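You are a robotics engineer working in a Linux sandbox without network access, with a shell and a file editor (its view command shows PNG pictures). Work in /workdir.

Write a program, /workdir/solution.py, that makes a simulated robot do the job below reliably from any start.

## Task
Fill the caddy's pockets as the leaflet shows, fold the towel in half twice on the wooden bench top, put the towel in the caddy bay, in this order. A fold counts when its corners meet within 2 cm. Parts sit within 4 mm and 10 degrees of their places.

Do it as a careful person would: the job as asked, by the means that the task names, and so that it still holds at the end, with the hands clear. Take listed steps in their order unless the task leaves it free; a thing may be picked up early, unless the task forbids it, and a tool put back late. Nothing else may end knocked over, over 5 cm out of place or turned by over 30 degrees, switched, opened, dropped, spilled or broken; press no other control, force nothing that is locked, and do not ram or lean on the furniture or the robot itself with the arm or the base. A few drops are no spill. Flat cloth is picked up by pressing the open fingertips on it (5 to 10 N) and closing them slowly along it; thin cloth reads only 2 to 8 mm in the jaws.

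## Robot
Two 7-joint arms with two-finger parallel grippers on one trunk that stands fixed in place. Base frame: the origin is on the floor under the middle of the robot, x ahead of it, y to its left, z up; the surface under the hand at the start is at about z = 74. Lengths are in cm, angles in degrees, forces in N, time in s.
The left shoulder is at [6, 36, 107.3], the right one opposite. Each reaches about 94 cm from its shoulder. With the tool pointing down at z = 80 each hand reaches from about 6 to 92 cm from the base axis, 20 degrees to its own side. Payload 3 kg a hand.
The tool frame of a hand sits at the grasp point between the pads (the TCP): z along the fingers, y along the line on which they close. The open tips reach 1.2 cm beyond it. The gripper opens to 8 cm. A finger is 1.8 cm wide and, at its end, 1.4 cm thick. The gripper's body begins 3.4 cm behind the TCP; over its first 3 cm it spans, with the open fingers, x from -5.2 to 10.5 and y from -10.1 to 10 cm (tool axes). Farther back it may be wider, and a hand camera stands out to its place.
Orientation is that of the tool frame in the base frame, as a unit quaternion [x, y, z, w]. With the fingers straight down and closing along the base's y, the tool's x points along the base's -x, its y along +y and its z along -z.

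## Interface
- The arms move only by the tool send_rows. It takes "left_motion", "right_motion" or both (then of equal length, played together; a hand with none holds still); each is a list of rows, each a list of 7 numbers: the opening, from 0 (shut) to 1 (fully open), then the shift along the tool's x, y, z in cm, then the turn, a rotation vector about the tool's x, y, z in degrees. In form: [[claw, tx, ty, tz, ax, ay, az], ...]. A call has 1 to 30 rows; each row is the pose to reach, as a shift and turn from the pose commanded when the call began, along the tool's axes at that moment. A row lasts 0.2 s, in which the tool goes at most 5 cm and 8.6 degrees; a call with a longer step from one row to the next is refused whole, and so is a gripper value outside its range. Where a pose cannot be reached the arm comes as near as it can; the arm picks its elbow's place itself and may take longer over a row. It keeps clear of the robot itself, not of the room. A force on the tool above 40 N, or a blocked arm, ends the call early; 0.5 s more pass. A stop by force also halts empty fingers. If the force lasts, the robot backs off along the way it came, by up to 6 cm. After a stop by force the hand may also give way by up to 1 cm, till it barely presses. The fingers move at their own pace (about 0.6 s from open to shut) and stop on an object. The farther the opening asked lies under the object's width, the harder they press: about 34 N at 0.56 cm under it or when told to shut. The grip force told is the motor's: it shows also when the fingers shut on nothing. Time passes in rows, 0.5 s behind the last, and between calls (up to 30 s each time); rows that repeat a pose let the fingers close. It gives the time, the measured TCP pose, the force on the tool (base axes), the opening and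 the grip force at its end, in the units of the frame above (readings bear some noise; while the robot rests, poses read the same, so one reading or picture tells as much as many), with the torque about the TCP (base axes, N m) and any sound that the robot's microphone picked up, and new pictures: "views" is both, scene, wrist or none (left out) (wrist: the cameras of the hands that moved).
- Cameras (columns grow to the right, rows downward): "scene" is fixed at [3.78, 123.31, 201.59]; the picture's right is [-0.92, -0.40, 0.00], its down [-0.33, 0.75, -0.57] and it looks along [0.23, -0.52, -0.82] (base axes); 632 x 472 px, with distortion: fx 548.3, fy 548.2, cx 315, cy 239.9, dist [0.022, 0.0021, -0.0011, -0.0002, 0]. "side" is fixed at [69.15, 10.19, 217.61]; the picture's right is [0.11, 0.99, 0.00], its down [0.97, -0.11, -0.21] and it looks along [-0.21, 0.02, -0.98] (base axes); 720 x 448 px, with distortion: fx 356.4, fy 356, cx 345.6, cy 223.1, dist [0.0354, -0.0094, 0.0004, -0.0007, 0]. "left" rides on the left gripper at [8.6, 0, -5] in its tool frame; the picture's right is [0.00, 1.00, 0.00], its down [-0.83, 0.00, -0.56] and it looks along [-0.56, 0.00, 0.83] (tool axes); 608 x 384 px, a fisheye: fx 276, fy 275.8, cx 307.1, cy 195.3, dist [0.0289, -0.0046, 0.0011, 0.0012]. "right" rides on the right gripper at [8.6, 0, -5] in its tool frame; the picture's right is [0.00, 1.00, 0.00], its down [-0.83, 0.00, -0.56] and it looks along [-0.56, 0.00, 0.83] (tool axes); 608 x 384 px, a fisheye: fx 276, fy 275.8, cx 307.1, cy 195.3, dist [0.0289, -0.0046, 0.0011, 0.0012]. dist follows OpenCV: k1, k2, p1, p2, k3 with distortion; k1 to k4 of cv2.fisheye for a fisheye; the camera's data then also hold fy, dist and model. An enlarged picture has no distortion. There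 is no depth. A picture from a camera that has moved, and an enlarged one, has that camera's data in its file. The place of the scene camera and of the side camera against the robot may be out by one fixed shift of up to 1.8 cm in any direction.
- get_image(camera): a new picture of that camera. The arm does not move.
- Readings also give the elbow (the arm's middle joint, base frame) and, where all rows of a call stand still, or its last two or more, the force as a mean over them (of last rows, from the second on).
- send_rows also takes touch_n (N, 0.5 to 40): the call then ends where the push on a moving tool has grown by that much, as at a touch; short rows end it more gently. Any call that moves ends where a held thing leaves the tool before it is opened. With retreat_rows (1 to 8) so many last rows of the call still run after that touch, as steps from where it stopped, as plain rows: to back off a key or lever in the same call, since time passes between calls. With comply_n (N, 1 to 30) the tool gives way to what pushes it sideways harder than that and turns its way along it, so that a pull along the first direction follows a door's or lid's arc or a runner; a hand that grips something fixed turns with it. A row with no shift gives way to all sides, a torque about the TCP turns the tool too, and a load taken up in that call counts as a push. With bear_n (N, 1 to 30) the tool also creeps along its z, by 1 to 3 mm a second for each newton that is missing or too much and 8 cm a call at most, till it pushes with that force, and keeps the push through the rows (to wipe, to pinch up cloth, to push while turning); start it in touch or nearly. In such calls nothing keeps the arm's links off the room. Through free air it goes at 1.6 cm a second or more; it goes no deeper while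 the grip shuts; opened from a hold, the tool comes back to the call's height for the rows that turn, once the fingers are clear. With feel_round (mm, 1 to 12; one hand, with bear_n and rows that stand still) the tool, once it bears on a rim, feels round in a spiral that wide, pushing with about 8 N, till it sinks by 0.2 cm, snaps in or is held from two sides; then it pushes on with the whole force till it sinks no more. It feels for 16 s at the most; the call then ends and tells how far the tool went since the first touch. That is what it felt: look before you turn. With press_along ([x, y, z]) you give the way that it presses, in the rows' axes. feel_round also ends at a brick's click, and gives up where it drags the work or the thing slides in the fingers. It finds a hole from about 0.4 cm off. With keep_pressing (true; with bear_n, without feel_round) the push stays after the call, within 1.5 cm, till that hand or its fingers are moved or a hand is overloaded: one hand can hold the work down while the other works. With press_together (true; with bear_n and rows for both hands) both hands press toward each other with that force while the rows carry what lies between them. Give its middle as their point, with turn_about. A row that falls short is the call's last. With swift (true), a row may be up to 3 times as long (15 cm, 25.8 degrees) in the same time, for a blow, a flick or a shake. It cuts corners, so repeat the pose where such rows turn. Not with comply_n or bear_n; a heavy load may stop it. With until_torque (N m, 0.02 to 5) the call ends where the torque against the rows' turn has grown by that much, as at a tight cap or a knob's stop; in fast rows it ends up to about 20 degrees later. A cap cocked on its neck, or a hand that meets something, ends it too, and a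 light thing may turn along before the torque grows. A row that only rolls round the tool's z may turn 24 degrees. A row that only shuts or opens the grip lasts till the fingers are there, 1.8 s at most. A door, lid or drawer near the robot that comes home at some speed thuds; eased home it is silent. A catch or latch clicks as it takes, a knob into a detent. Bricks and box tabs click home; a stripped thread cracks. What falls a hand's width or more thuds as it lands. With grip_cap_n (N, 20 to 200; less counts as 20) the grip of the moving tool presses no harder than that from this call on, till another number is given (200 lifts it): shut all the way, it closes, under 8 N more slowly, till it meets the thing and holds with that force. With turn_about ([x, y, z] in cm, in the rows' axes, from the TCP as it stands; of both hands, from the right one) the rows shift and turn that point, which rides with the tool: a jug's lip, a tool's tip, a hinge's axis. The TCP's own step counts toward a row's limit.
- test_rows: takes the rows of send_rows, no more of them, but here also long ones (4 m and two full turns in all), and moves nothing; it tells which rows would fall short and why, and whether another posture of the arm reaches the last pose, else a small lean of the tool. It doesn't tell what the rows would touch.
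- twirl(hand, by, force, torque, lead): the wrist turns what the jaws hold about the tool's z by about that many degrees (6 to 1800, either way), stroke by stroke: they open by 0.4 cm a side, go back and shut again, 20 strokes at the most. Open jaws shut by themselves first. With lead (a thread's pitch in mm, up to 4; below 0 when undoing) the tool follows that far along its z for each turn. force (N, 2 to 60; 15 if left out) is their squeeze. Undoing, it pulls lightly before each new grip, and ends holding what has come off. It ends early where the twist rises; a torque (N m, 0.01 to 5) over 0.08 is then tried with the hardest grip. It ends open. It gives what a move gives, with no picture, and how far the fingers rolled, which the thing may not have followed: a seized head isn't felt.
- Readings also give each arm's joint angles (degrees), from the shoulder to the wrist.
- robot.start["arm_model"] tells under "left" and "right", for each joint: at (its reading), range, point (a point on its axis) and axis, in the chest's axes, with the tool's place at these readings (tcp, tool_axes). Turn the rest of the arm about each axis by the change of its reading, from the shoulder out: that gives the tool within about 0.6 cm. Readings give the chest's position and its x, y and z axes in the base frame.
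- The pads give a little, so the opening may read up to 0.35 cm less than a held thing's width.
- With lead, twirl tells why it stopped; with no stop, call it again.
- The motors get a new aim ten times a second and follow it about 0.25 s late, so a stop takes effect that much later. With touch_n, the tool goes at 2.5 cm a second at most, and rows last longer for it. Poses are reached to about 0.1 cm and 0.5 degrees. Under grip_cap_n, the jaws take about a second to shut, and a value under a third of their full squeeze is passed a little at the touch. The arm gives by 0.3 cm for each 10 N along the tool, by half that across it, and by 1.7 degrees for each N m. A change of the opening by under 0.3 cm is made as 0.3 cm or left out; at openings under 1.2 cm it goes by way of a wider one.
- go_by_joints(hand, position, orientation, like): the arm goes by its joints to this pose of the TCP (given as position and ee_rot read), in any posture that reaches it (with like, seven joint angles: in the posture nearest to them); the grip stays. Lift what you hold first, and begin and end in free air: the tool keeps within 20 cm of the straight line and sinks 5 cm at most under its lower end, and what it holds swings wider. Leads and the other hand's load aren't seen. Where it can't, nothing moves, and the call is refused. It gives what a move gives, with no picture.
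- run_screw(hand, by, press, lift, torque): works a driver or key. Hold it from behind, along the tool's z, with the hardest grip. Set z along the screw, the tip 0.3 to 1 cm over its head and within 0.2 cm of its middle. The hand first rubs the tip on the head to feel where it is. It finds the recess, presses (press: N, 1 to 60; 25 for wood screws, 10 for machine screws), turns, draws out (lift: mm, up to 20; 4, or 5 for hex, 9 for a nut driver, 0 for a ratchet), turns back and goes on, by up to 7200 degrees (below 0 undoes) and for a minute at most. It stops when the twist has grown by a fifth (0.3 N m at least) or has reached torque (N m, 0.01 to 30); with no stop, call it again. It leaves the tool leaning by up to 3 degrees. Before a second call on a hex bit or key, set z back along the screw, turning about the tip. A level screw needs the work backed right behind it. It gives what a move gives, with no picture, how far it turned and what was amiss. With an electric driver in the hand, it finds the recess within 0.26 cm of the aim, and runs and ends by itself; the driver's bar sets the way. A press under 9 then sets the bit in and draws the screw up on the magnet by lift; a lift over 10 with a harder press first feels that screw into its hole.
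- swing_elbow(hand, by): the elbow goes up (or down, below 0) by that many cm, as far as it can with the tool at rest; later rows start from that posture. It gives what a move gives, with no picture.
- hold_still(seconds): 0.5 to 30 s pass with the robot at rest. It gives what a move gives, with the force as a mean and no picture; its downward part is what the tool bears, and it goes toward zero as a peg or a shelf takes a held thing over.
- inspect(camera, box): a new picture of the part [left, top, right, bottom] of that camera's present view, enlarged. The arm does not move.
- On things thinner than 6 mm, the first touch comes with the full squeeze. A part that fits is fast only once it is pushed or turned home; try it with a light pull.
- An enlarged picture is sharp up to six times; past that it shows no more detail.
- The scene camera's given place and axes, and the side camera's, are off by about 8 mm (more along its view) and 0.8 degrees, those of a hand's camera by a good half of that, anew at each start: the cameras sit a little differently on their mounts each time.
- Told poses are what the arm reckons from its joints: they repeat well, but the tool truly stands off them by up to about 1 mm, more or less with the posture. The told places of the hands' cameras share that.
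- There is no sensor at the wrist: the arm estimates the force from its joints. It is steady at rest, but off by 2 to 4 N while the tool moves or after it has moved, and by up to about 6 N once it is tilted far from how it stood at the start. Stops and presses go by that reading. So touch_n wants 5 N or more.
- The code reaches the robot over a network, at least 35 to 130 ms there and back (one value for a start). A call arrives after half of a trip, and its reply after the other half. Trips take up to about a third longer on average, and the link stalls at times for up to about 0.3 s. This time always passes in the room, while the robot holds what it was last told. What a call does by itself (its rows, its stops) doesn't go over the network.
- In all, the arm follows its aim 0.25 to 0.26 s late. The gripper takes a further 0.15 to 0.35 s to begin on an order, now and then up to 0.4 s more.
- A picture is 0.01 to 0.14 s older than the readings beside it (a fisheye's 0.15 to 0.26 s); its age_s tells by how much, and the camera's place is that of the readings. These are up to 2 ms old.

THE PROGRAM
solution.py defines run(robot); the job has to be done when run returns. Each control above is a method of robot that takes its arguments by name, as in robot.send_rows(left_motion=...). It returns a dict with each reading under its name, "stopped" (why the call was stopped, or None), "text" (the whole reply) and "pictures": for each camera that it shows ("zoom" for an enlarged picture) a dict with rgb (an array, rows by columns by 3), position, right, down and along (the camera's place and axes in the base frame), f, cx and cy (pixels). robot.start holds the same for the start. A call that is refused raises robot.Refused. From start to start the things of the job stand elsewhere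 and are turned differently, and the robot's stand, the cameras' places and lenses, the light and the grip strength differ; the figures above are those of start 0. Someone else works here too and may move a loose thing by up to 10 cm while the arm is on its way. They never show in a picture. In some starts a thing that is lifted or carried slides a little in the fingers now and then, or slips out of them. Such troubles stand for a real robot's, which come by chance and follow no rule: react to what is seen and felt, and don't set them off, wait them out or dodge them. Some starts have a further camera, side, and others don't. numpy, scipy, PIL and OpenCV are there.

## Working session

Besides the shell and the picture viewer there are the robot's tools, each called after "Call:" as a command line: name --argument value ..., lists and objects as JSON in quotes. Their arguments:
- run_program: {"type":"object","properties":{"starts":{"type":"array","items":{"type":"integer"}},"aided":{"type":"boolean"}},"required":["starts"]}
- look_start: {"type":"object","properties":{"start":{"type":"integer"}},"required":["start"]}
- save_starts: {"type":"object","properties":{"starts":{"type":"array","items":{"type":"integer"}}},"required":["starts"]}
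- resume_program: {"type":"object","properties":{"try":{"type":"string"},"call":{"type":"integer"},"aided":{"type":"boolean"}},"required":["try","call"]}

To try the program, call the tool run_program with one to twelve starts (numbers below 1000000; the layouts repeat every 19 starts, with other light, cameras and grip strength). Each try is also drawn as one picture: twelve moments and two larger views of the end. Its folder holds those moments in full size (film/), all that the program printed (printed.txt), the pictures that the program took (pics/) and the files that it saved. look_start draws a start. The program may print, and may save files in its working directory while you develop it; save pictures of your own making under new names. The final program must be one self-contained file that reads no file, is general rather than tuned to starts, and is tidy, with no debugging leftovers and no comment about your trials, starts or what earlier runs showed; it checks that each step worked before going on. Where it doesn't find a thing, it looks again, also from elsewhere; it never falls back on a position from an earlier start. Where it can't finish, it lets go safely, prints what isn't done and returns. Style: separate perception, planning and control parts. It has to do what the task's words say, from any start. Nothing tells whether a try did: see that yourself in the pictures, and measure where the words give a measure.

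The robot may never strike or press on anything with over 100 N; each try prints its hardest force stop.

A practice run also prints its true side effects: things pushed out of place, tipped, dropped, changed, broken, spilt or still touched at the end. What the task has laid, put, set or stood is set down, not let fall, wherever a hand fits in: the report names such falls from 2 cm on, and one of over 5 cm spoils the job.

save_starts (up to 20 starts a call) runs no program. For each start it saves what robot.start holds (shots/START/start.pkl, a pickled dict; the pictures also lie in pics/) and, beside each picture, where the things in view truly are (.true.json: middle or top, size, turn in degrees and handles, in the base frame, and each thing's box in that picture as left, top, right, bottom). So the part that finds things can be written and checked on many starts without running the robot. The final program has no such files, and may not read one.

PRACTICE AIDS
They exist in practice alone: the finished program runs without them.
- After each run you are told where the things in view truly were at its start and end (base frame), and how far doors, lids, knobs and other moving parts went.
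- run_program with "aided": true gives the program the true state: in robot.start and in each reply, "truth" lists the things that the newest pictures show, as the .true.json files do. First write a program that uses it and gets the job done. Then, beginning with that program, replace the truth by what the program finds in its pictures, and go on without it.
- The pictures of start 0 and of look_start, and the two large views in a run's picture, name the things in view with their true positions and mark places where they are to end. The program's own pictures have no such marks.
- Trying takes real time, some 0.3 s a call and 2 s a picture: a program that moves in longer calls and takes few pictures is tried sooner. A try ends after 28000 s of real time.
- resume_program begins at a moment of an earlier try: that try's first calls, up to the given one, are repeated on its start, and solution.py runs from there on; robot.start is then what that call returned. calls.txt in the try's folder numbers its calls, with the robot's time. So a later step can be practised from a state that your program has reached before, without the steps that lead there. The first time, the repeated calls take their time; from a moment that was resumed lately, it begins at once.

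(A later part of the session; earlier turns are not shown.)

Call:
run_program --starts '[1,2,13,15]' --aided true

```text
start 1: the program ran to its end; ended at 54 s after 26 calls; force stops 0; side effects: shop towel is still touched; picture: runs/010_start1/film.png
truly, at the start (base frame, cm): spare servo middle [42.7, -13.2, 77.2], turned -90.0 degrees; grease pot middle [53.1, -13.2, 77.6], turned -90.0 degrees; fuse case middle [33.2, -6.3, 75.1], turned 42.0 degrees; spare motor middle [47.6, -10.3, 78.5], turned -105.0 degrees; purple cell middle [62.9, -11.0, 78.6], turned -90.0 degrees; purple cell middle [62.9, -15.4, 78.6], turned -90.0 degrees; battery pack middle [58.0, -13.2, 78.7], turned -90.0 degrees; towel middle [54.8, 45.4, 75.9], its own corners [[59.0, 45.1, 74.1], [61.9, 56.2, 74.1], [54.7, 58.2, 74.1], [41.8, 39.1, 74.1]], 31% lying open; wooden bench top top [67.5, 37.0, 74.0], turned 90.0 degrees; caddy bay top [50.5, 13.0, 74.6], turned -90.0 degrees; spares board middle [50.5, -13.2, 75.2], turned -90.0 degrees; pit caddy middle [50.5, 9.0, 75.5], turned -90.0 degrees; pit kit leaflet middle [79.9, 22.0, 87.3], turned -86.0 degrees
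truly, at the end (base frame, cm): spare servo middle [42.7, -13.2, 77.2], turned -90.0 degrees; grease pot middle [53.1, -13.2, 77.6], turned -90.0 degrees; fuse case middle [33.2, -6.3, 75.1], turned 42.0 degrees; spare motor middle [47.6, -10.3, 78.5], turned -105.0 degrees; purple cell middle [62.9, -11.0, 78.6], turned -90.0 degrees; purple cell middle [62.9, -15.4, 78.6], turned -90.0 degrees; battery pack middle [58.0, -13.2, 78.7], turned -90.0 degrees; towel middle [43.5, 44.8, 75.6], its own corners [[52.5, 36.5, 74.3], [36.1, 26.8, 77.0], [51.2, 52.2, 74.1], [42.3, 65.0, 75.1]], 36% lying open; wooden bench top top [67.5, 37.0, 74.0], turned 90.0 degrees; caddy bay top [50.5, 13.0, 74.6], turned -90.0 degrees; folded team t-shirt middle [48.9, 77.7, 77.1], turned -89.0 degrees; pit caddy middle [50.5, 9.0, 75.5], turned -90.0 degrees; folded team t-shirt middle [49.8, 78.2, 75.0], turned -91.0 degrees; team t-shirt middle [78.5, 60.8, 76.6], its own corners (two of the hem, then the upper outer ends) [[84.0, 63.1, 74.6], [81.4, 58.5, 74.2], [77.6, 64.2, 74.1], [78.6, 46.2, 74.7]], the middle of its top edge [74.5, 57.0, 74.2], 20% lying open; spares board middle [50.5, -13.2, 75.2], turned -90.0 degrees; pit kit leaflet middle [79.9, 22.0, 87.3], turned -86.0 degrees

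start 2: the program ran to its end; ended at 63 s after 34 calls; force stops 0; side effects: none; picture: runs/010_start2/film.png
truly, at the start (base frame, cm): spare servo middle [44.0, -21.8, 75.0], turned -19.0 degrees; grease pot middle [56.8, -9.5, 77.6], turned 35.0 degrees; fuse case middle [36.4, -13.7, 77.3], turned 28.0 degrees; spare motor middle [47.7, -13.2, 78.5], turned -90.0 degrees; purple cell middle [62.9, -11.0, 78.6], turned -90.0 degrees; purple cell middle [62.9, -15.4, 78.6], turned -90.0 degrees; battery pack middle [54.8, -17.6, 78.7], turned -174.0 degrees; towel middle [52.2, 44.2, 75.9], its own corners [[57.3, 44.0, 74.1], [56.6, 54.1, 74.1], [54.0, 54.0, 74.1], [40.0, 39.6, 74.1]], 32% lying open; wooden bench top top [67.5, 37.0, 74.0], turned 90.0 degrees; caddy bay top [50.5, 12.9, 74.6], turned -90.0 degrees; spares board middle [50.5, -13.2, 75.2], turned -90.0 degrees; pit caddy middle [50.5, 9.0, 75.5], turned -90.0 degrees; pit kit leaflet middle [79.1, 20.9, 87.3], turned -94.0 degrees; team t-shirt middle [78.5, 60.8, 76.6], its own corners (two of the hem, then the upper outer ends) [[84.0, 63.1, 74.6], [81.4, 58.4, 74.2], [77.6, 64.2, 74.1], [78.7, 46.2, 74.7]], the middle of its top edge [74.5, 57.0, 74.2], 20% lying open
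truly, at the end (base frame, cm): spare servo middle [44.0, -21.8, 75.0], turned -19.0 degrees; grease pot middle [56.8, -9.5, 77.6], turned 35.0 degrees; fuse case middle [36.4, -13.7, 77.3], turned 28.0 degrees; spare motor middle [47.7, -13.2, 78.5], turned -90.0 degrees; purple cell middle [62.9, -11.0, 78.6], turned -90.0 degrees; purple cell middle [62.9, -15.4, 78.6], turned -90.0 degrees; battery pack middle [54.8, -17.6, 78.7], turned -174.0 degrees; towel middle [46.2, 59.2, 75.7], its own corners [[51.3, 54.1, 74.1], [51.9, 58.3, 74.1], [39.2, 61.2, 74.1], [44.3, 62.5, 75.7]], 28% lying open; wooden bench top top [67.5, 37.0, 74.0], turned 90.0 degrees; caddy bay top [50.5, 12.9, 74.6], turned -90.0 degrees; pit caddy middle [50.5, 9.0, 75.5], turned -90.0 degrees; spares board middle [50.5, -13.2, 75.2], turned -90.0 degrees; pit kit leaflet middle [79.1, 20.9, 87.3], turned -94.0 degrees

start 13: the program ran to its end; ended at 52 s after 27 calls; force stops 1, the hardest at 40 N; side effects: shop towel is still touched; picture: runs/010_start13/film.png
truly, at the start (base frame, cm): spare servo middle [42.5, -12.8, 77.2], turned -92.0 degrees; grease pot middle [52.9, -13.2, 77.6], turned -92.0 degrees; fuse case middle [37.8, -10.3, 77.3], turned -15.0 degrees; spare motor middle [47.5, -13.0, 78.5], turned -92.0 degrees; purple cell middle [62.8, -11.3, 78.6], turned -92.0 degrees; purple cell middle [47.1, -17.2, 78.6], turned 81.0 degrees; battery pack middle [59.5, -23.0, 75.0], turned -15.0 degrees; towel middle [50.4, 42.2, 76.0], its own corners [[55.4, 40.7, 74.1], [54.8, 53.3, 75.1], [52.4, 50.8, 74.1], [38.9, 32.9, 74.1]], 29% lying open; wooden bench top top [67.5, 37.0, 74.0], turned 90.0 degrees; caddy bay top [50.5, 13.0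, 74.6], turned -90.0 degrees; spares board middle [50.3, -13.1, 75.2], turned -92.0 degrees; pit caddy middle [50.5, 9.0, 75.5], turned -90.0 degrees; pit kit leaflet middle [80.8, 21.0, 87.3], turned -93.0 degrees
truly, at the end (base frame, cm): spare servo middle [42.5, -12.8, 77.2], turned -92.0 degrees; grease pot middle [52.9, -13.2, 77.6], turned -92.0 degrees; fuse case middle [37.8, -10.3, 77.3], turned -15.0 degrees; spare motor middle [47.5, -13.0, 78.5], turned -92.0 degrees; purple cell middle [62.8, -11.3, 78.6], turned -92.0 degrees; purple cell middle [47.1, -17.2, 78.6], turned 81.0 degrees; battery pack middle [59.5, -23.0, 75.0], turned -15.0 degrees; towel middle [49.2, 55.4, 74.8], its own corners [[62.8, 45.1, 74.9], [47.4, 43.4, 74.3], [52.2, 62.4, 74.1], [38.2, 65.8, 75.0]], 48% lying open; wooden bench top top [67.5, 37.0, 74.0], turned 90.0 degrees; caddy bay top [50.5, 13.0, 74.6], turned -90.0 degrees; folded team t-shirt middle [48.9, 77.7, 77.1], turned -89.0 degrees; folded team t-shirt middle [49.8, 78.2, 75.0], turned -91.0 degrees; pit caddy middle [50.5, 9.0, 75.5], turned -90.0 degrees; team t-shirt middle [78.5, 60.8, 76.6], its own corners (two of the hem, then the upper outer ends) [[84.0, 63.1, 74.6], [81.4, 58.5, 74.2], [77.6, 64.2, 74.1], [78.6, 46.2, 74.7]], the middle of its top edge [74.5, 57.0, 74.2], 20% lying open; spares board middle [50.3, -13.1, 75.2], turned -92.0 degrees; pit kit leaflet middle [80.8, 21.0, 87.3], turned -93.0 degrees

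start 15: the program ran to its end; ended at 65 s after 34 calls; force stops 0; side effects: none; picture: runs/010_start15/film.png
truly, at the start (base frame, cm): spare servo middle [42.0, -15.2, 77.2], turned 78.0 degrees; grease pot middle [53.1, -13.2, 77.6], turned -90.0 degrees; fuse case middle [35.4, -19.8, 76.8], turned -119.0 degrees; spare motor middle [47.7, -13.2, 78.5], turned -90.0 degrees; purple cell middle [37.4, -9.1, 78.6], turned -129.0 degrees; purple cell middle [62.9, -15.4, 78.6], turned -90.0 degrees; battery pack middle [58.0, -13.2, 78.7], turned -90.0 degrees; towel middle [54.5, 44.0, 76.0], its own corners [[58.8, 43.9, 74.1], [58.8, 53.7, 77.3], [55.2, 56.3, 74.1], [43.0, 34.8, 74.1]], 31% lying open; wooden bench top top [67.5, 37.0, 74.0], turned 90.0 degrees; caddy bay top [50.5, 12.9, 74.6], turned -90.0 degrees; pit caddy middle [50.5, 9.0, 75.5], turned -90.0 degrees; spares board middle [50.5, -13.2, 75.2], turned -90.0 degrees
truly, at the end (base frame, cm): spare servo middle [42.0, -15.2, 77.2], turned 78.0 degrees; grease pot middle [53.1, -13.2, 77.6], turned -90.0 degrees; fuse case middle [35.4, -19.8, 76.8], turned -119.0 degrees; spare motor middle [47.7, -13.2, 78.5], turned -90.0 degrees; purple cell middle [37.4, -9.1, 78.6], turned -129.0 degrees; purple cell middle [62.9, -15.4, 78.6], turned -90.0 degrees; battery pack middle [58.0, -13.2, 78.7], turned -90.0 degrees; towel middle [38.5, 58.1, 75.6], its own corners [[37.3, 49.4, 74.1], [43.1, 57.6, 74.1], [45.4, 58.6, 74.8], [46.8, 59.6, 76.3]], 24% lying open; wooden bench top top [67.5, 37.0, 74.0], turned 90.0 degrees; caddy bay top [50.5, 12.9, 74.6], turned -90.0 degrees; pit caddy middle [50.5, 9.0, 75.5], turned -90.0 degrees; spares board middle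 [50.5, -13.2, 75.2], turned -90.0 degrees
```

```bash
cd /workdir; for d in $(ls -dv runs/010*); do echo $d; grep -E "towel|sweep|stopped" $d/log.txt | cut -c1-150; done
```

```text
runs/010_start1
[0] towel [[59.0, 45.1, 74.1], [61.9, 56.2, 74.1], [54.7, 58.2, 74.1], [41.8, 39.1, 74.1]] 0.31 80.8
[21] sweep 10.5  l [44.3, 41.55, 75.39] F[-1.8, -1.1, 11.1] w0.2 g38.0
[60] towel [[52.5, 42.8, 74.8], [34.4, 32.8, 74.1], [58.3, 49.5, 74.1], [60.5, 44.6, 95.7]] 0.31 97.0
[63] towel [[52.5, 42.8, 74.8], [34.4, 32.8, 74.1], [58.3, 49.5, 74.1], [60.5, 44.6, 95.7]] 0.31 97.0
[84] sweep 31.0  r [37.09, 34.12, 75.24] F[-5.6, -4.7, 6.5] w0.1 g37.9
[102] towel [[54.9, 36.9, 76.0], [57.5, 24.8, 98.2], [56.1, 52.0, 76.7], [60.5, 62.4, 98.7]] 0.34 99.9
[141] towel [[52.5, 36.6, 74.3], [36.1, 26.8, 77.0], [51.4, 52.2, 74.1], [39.5, 64.7, 75.2]] 0.36 80.8
[164] sweep 53.8  l [48.28, 52.28, 75.54] F[1.5, 0.1, 6.8] w0.0 g18.0
runs/010_start2
[0] towel [[57.3, 44.0, 74.1], [56.6, 54.1, 74.1], [54.0, 54.0, 74.1], [40.0, 39.6, 74.1]] 0.32 80.2
[20] sweep 9.9  l [42.52, 42.06, 75.51] F[0.4, 0.1, 7.1] w0.31 g12.8
[62] towel [[48.4, 34.4, 74.6], [45.2, 36.5, 74.2], [52.6, 44.9, 77.5], [60.6, 44.4, 95.6]] 0.23 96.6
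[66] towel [[48.4, 34.4, 74.6], [45.2, 36.5, 74.2], [52.6, 44.9, 77.5], [60.6, 44.3, 95.6]] 0.23 96.6
[83] sweep 26.7  r [45.11, 34.55, 83.82] F[1.8, 1.9, -1.3] w3.6 g0.0
[101] towel [[65.3, 48.0, 74.3], [48.8, 43.6, 74.5], [54.3, 56.0, 78.7], [60.8, 62.8, 98.8]] 0.27 99.7
[144] towel [[64.7, 50.7, 74.3], [49.3, 43.0, 74.2], [49.3, 58.3, 75.5], [35.3, 64.4, 74.8]] 0.36 78.4
[166] sweep 49.2  l [46.2, 58.32, 75.69] F[2.7, 2.8, 7.6] w0.48 g4.4
[188] towel [[57.4, 55.8, 78.2], [55.6, 59.8, 74.2], [59.0, 57.0, 94.7], [58.6, 61.6, 86.8]] 0.11 99.5
[205] towel [[51.8, 53.9, 74.1], [52.3, 58.4, 74.1], [39.8, 60.7, 74.2], [44.5, 62.1, 75.6]] 0.26 80.9
[220] towel [[51.3, 54.1, 74.1], [51.9, 58.3, 74.1], [39.2, 61.2, 74.1], [44.3, 62.5, 75.7]] 0.28 81.0
runs/010_start13
[0] towel [[55.4, 40.7, 74.1], [54.8, 53.3, 75.1], [52.4, 50.8, 74.1], [38.9, 32.9, 74.1]] 0.29 80.2
[22] sweep 9.8 stopped in row 11 (left hand): the force on the tool passed its limit  l [41.45, 35.44, 75.39] F[-0.1, 3.0, 0.9] w0.2 g26.8
[62] towel [[59.6, 35.6, 74.3], [38.7, 36.2, 74.3], [58.9, 46.9, 74.1], [60.1, 45.0, 95.7]] 0.35 96.8
[65] towel [[59.6, 35.6, 74.3], [38.7, 36.2, 74.3], [58.9, 46.9, 74.1], [60.1, 45.0, 95.7]] 0.35 96.8
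[81] sweep 28.1  r [39.65, 36.44, 75.45] F[0.7, 0.1, 5.7] w3.63 g0.1
[97] towel [[69.7, 43.2, 74.4], [47.4, 43.0, 74.3], [61.4, 62.6, 77.1], [60.0, 62.0, 98.8]] 0.5 99.9
[127] towel [[68.2, 48.3, 76.1], [47.4, 43.4, 74.3], [52.0, 62.9, 74.1], [36.5, 64.6, 75.0]] 0.51 77.6
[145] sweep 51.9  l [48.97, 62.85, 75.66] F[3.2, 1.2, 6.8] w0.0 g0.0
runs/010_start15
[0] towel [[58.8, 43.9, 74.1], [58.8, 53.7, 77.3], [55.2, 56.3, 74.1], [43.0, 34.8, 74.1]] 0.31 80.1
[19] sweep 9.6  l [45.41, 37.21, 75.42] F[-0.5, -0.8, 4.2] w0.18 g39.8
[60] towel [[44.1, 31.5, 74.1], [39.4, 35.8, 74.1], [53.0, 49.2, 74.1], [59.9, 44.9, 95.7]] 0.28 96.8
[64] towel [[44.1, 31.5, 74.1], [39.4, 35.8, 74.1], [53.0, 49.2, 74.1], [59.9, 44.9, 95.7]] 0.28 96.8
[80] sweep 27.5  r [40.44, 36.11, 75.57] F[-1.0, -0.4, 4.8] w3.64 g0.1
[97] towel [[60.2, 44.5, 75.4], [49.5, 42.7, 74.1], [57.8, 63.7, 75.3], [60.1, 61.9, 98.7]] 0.27 99.8
[125] towel [[63.0, 47.8, 75.8], [49.5, 42.7, 74.1], [54.0, 63.8, 74.1], [35.2, 63.8, 75.1]] 0.39 79.0
[149] sweep 51.0  l [50.99, 63.88, 75.71] F[2.8, 0.7, 5.5] w0.64 g9.5
[170] towel [[49.1, 50.5, 85.0], [47.0, 58.3, 78.3], [55.2, 58.3, 82.4], [58.4, 61.2, 82.6]] 0.12 100.3
[192] towel [[38.3, 49.8, 74.1], [43.4, 57.7, 74.1], [46.0, 59.2, 75.0], [47.5, 58.4, 76.7]] 0.22 78.3
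[209] towel [[37.3, 49.4, 74.1], [43.1, 57.6, 74.1], [45.4, 58.6, 74.8], [46.8, 59.6, 76.3]] 0.24 79.0
```

```bash
cd /workdir && ls && cat ex.py && cat solution.py
```

```text
__pycache__
cam.py
ex.py
kin.py
mont.py
pics
queue.txt
runs
shots
solution.py
start0
tab.py
v
import numpy as np, pickle, time, os, sys, re
from scipy.spatial.transform import Rotation as Rot
from PIL import Image
np.set_printoptions(precision=2,suppress=True,linewidth=200)
DOWN=Rot.from_quat([0,1,0,0])
def ry(a): return Rot.from_euler('y',a,degrees=True)
def rz(a): return Rot.from_euler('z',a,degrees=True)
def rx(a): return Rot.from_euler('x',a,degrees=True)
T0=time.time()
def L(*a):
    with open('log.txt','a') as f: print(f'[{time.time()-T0:.0f}]',*a,file=f)
def start_no(): return int(re.findall(r'start(\d+)',os.getcwd())[-1])
class X:
    def __init__(s,robot):
        s.robot=robot; s.r=robot.start; s.g={h:(1.0 if s.r[h+'_width']>7.5 else 0.0 if s.r[h+'_grip_force']>5 else s.r[h+'_width']/8) for h in('left','right')}
    def pose(s,h): return np.array(s.r[h+'_position'],float),Rot.from_quat(s.r[h+'_ee_rot'])
    def log(s,hs,tag=''):
        r=s.r
        L(tag,r['time_s'],(r['stopped'] or '')[:70],*[f"{h[0]} {r[h+'_position']} F{r.get(h+'_mean force',r[h+'_wrist_force'])} w{r[h+'_width']} g{r[h+'_grip_force']}" for h in hs])
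    def path(s,P,v=4.5,w=8,hold=0,**k):
        """P: hand -> list of (p,R,g)"""
        hs=list(P); cur={h:(*s.pose(h),s.g[h]) for h in hs}; seq={h:[] for h in hs}
        for i in range(len(P[hs[0]])):
            n=1; tg={}
            for h in hs:
                p,R,g=P[h][i]; p0,R0,g0=cur[h]
                tg[h]=(p0 if p is None else np.array(p,float),R0 if R is None else R,g0 if g is None else g)
                n=max(n,int(np.ceil(max(np.linalg.norm(tg[h][0]-p0)/v,np.degrees((R0.inv()*tg[h][1]).magnitude())/w))))
            for h in hs:
                p,R,g=tg[h]; p0,R0,g0=cur[h]; rv=(R0.inv()*R).as_rotvec()
                seq[h]+=[(p0+(p-p0)*j/n,R0*Rot.from_rotvec(rv*j/n),g) for j in range(1,n+1)]
                cur[h]=tg[h]
        for h in hs: seq[h]+=[seq[h][-1]]*hold
        N=len(seq[hs[0]]); views=k.pop('views',None)
        for a in range(0,N,30):
            m={}
            for h in hs:
                p0,R0=s.pose(h)
                m[h+'_motion']=[[float(g),*map(float,R0.inv().apply(p-p0)),*map(float,(R0.inv()*R).as_rotvec(degrees=True))] for p,R,g in seq[h][a:a+30]]
                s.g[h]=m[h+'_motion'][-1][0]
            if views and a+30>=N: m['views']=views
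            s.r=s.robot.send_rows(**m,**k); s.log(hs)
            if s.r['stopped']: break
        return s.r
    def move(s,h,p=None,R=None,g=None,**k): return s.path({h:[(p,R,g)]},**k)
    def rows(s,h,m,**k):
        s.r=s.robot.send_rows(**{h+'_motion':[list(map(float,x)) for x in m]},**k); s.g[h]=m[-1][0]; s.log([h],'rows'); return s.r
    def zoom(s,c,b):
        return s.robot.inspect(camera=c,box=[int(round(x)) for x in b])['pictures']['zoom']
    def zoom_at(s,h,P,half):
        p,R=s.pose(h); c=p+R.apply([8.6,0,-5]); d=R.inv().apply(np.array(P)-c)
        x=d[1];y=-.829*d[0]-.559*d[2];z=-.559*d[0]+.829*d[2]
        r=np.hypot(x,y); th=np.arctan2(r,z); u=307+276*th*x/r; v=195+276*th*y/r
        return s.zoom(h,[max(u-half,0),max(v-half,0),min(u+half,607),min(v+half,383)])
    def towel(s,r=None):
        t=[t for t in (r or s.r)['truth'] if t['name']=='towel']
        if t: L('towel',t[0]['own_corners'],t[0]['lies_open'],t[0]['top_z']); return t[0]
def pinch(x,h,p,R,w=5.6,F=7,n=12,views=None):
    g=w/8
    x.move(h,[p[0],p[1],85],R,g=g)
    x.move(h,[p[0],p[1],76.5],R,v=3)
    x.move(h,[p[0],p[1],75.5],R,v=1)
    x.rows(h,[[g,0,0,0,0,0,0]]*3+[[g*(1-i/n),0,0,0,0,0,0] for i in range(1,n+1)]+[[0,0,0,0,0,0,0]]*1,bear_n=F,**({'views':views} if views else {}))
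def next_exp():
    import fcntl
    with open('/workdir/queue.txt','r+') as f:
        fcntl.flock(f,fcntl.LOCK_EX); n=int(f.read()); f.seek(0); f.write(str(n+1)); f.truncate()
    L('EXP',n); return n
def sweep(x,h,pin,d,w,F=7,n=8,keep=1.0,yawflip=False,views=None):
    """inner finger face at pin; outer finger w further along d; keep=1: inner finger stays"""
    d=np.array([d[0],d[1],0.]); d/=np.linalg.norm(d); yaw=(np.degrees(np.arctan2(d[1],d[0]))-90+90)%180-90+(180 if yawflip else 0)
    R=rz(yaw)*DOWN; s=np.sign(R.apply([0,1,0])@d); p=np.array([pin[0],pin[1],0])+d*w/2; g=w/8
    x.move(h,[p[0],p[1],83],R,g=g)
    x.move(h,[p[0],p[1],76.6],R,v=3)
    x.move(h,[p[0],p[1],75.4],R,v=0.6)
    x.rows(h,[[g,0,0,0,0,0,0]]*3+[[g*(1-i/n),0,-s*keep*w/2*i/n,0,0,0,0] for i in range(1,n+1)]+[[0,0,-s*keep*w/2,0,0,0,0]]*1,bear_n=F,**({'views':views} if views else {}))
import sys; sys.path.insert(0,'/workdir')
from ex import *
def sw(x,jobs,F=7,n=7):
    """jobs: hand -> (edge point, outward dir, depth, margin, yaw hint)"""
    A={}
    for h,(e,d,dep,mar,hint) in jobs.items():
        d=np.array([d[0],d[1],0.]); d/=np.linalg.norm(d); yaw=np.degrees(np.arctan2(d[1],d[0]))-90; yaw=hint+(yaw-hint+90)%180-90
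        R=rz(yaw)*DOWN; w=dep+mar; p=np.array([e[0],e[1],0])+d*(mar-w/2); A[h]=(p,R,w,np.sign(R.apply([0,1,0])@d),yaw)
    x.path({h:[(a[0]+[0,0,85],a[1],a[2]/8)] for h,a in A.items()})
    x.path({h:[(a[0]+[0,0,76.6],a[1],None)] for h,a in A.items()},v=3)
    x.path({h:[(a[0]+[0,0,75.45],a[1],None)] for h,a in A.items()},v=.6)
    m={h+'_motion':[[float(v) for v in r] for r in [[w/8,0,0,0,0,0,0]]*3+[[w/8*(1-i/n),0,-s*w/2*i/n,0,0,0,0] for i in range(1,n+1)]+[[0,0,-s*w/2,0,0,0,0]]] for h,(p,R,w,s,_) in A.items()}
    x.r=x.robot.send_rows(**m,bear_n=F); x.log(list(A),'sweep')
    for h in A: x.g[h]=0
    if x.r['stopped']: x.path({h:[(None,None,0)] for h in A},hold=2)
    return {h:a[4] for h,a in A.items()}
def release(x,dirs,w=4.5,up=8):
    x.path({h:[(x.pose(h)[0]+np.array(d)*w/2*i/4,None,w/8*i/4) for i in range(1,5)] for h,d in dirs.items()},hold=1)
    x.path({h:[(x.pose(h)[0]+[0,0,up],None,None)] for h in dirs},v=2.5)
def run(robot):
    x=X(robot)
    def corners(cam='left'): return np.array(x.towel(robot.get_image(camera=cam))['own_corners'])
    c=np.array(x.towel()['own_corners'][3])
    x.move('right',[40,-5,105],rz(90)*DOWN)
    sw(x,{'left':(c,[-1,-1],3.5,1,-45)})
    p=x.pose('left')[0]
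    x.path({'left':[(p+[0,0,10],None,None),([35,33,120],None,None)]},v=3)
    if x.r['left_width']<0.05: return
    x.path({'left':[([60,45,97],None,None)]},v=2)
    x.move('right',[38,15,98],rz(90)*DOWN,views='both'); C=corners('right'); c=C[1]
    x.move('left',x.pose('left')[0]+[0,max(0,29-c[1]),0],v=2)
    C=corners('right'); c=C[1]; d=c-x.pose('left')[0]
    sw(x,{'right':(c,d,3.2,1,90)})
    if x.r['right_width']<0.05: return
    x.path({'left':[([58,56,100],None,None),([60,62,100],rz(45)*DOWN,None)],'right':[([42,30,90],None,None),([58,25,100],rz(135)*DOWN,None)]},v=3,views='both'); corners()
    x.path({'left':[([36,64,78],None,None)],'right':[([36,27,78],None,None)]},v=2)
    release(x,{'left':[0,0,0]})
    x.move('left',[52,48,108],DOWN,g=1,views='both'); C=corners()
    sw(x,{'left':(C[2],[1,0],3.2,1,90)})
    if x.r['left_width']<0.05: return
    x.path({'left':[([52,55,95],None,None),([62,58.5,103],rz(-45)*DOWN,None)],'right':[([45,27,95],None,None),([62,28,103],rz(135)*ry(0)*DOWN,None)]},v=3,views='both'); corners()
    x.path({'left':[([37,58.5,76.5],None,None)],'right':[([37,28,76.5],None,None)]},v=2); corners()
    release(x,{'left':[-.7,.7,0],'right':[-.7,-.7,0]})
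    x.path({'left':[([50,43,108],DOWN,1)],'right':[([38,10,100],rz(90)*DOWN,1)]},views='both'); C=corners()
```

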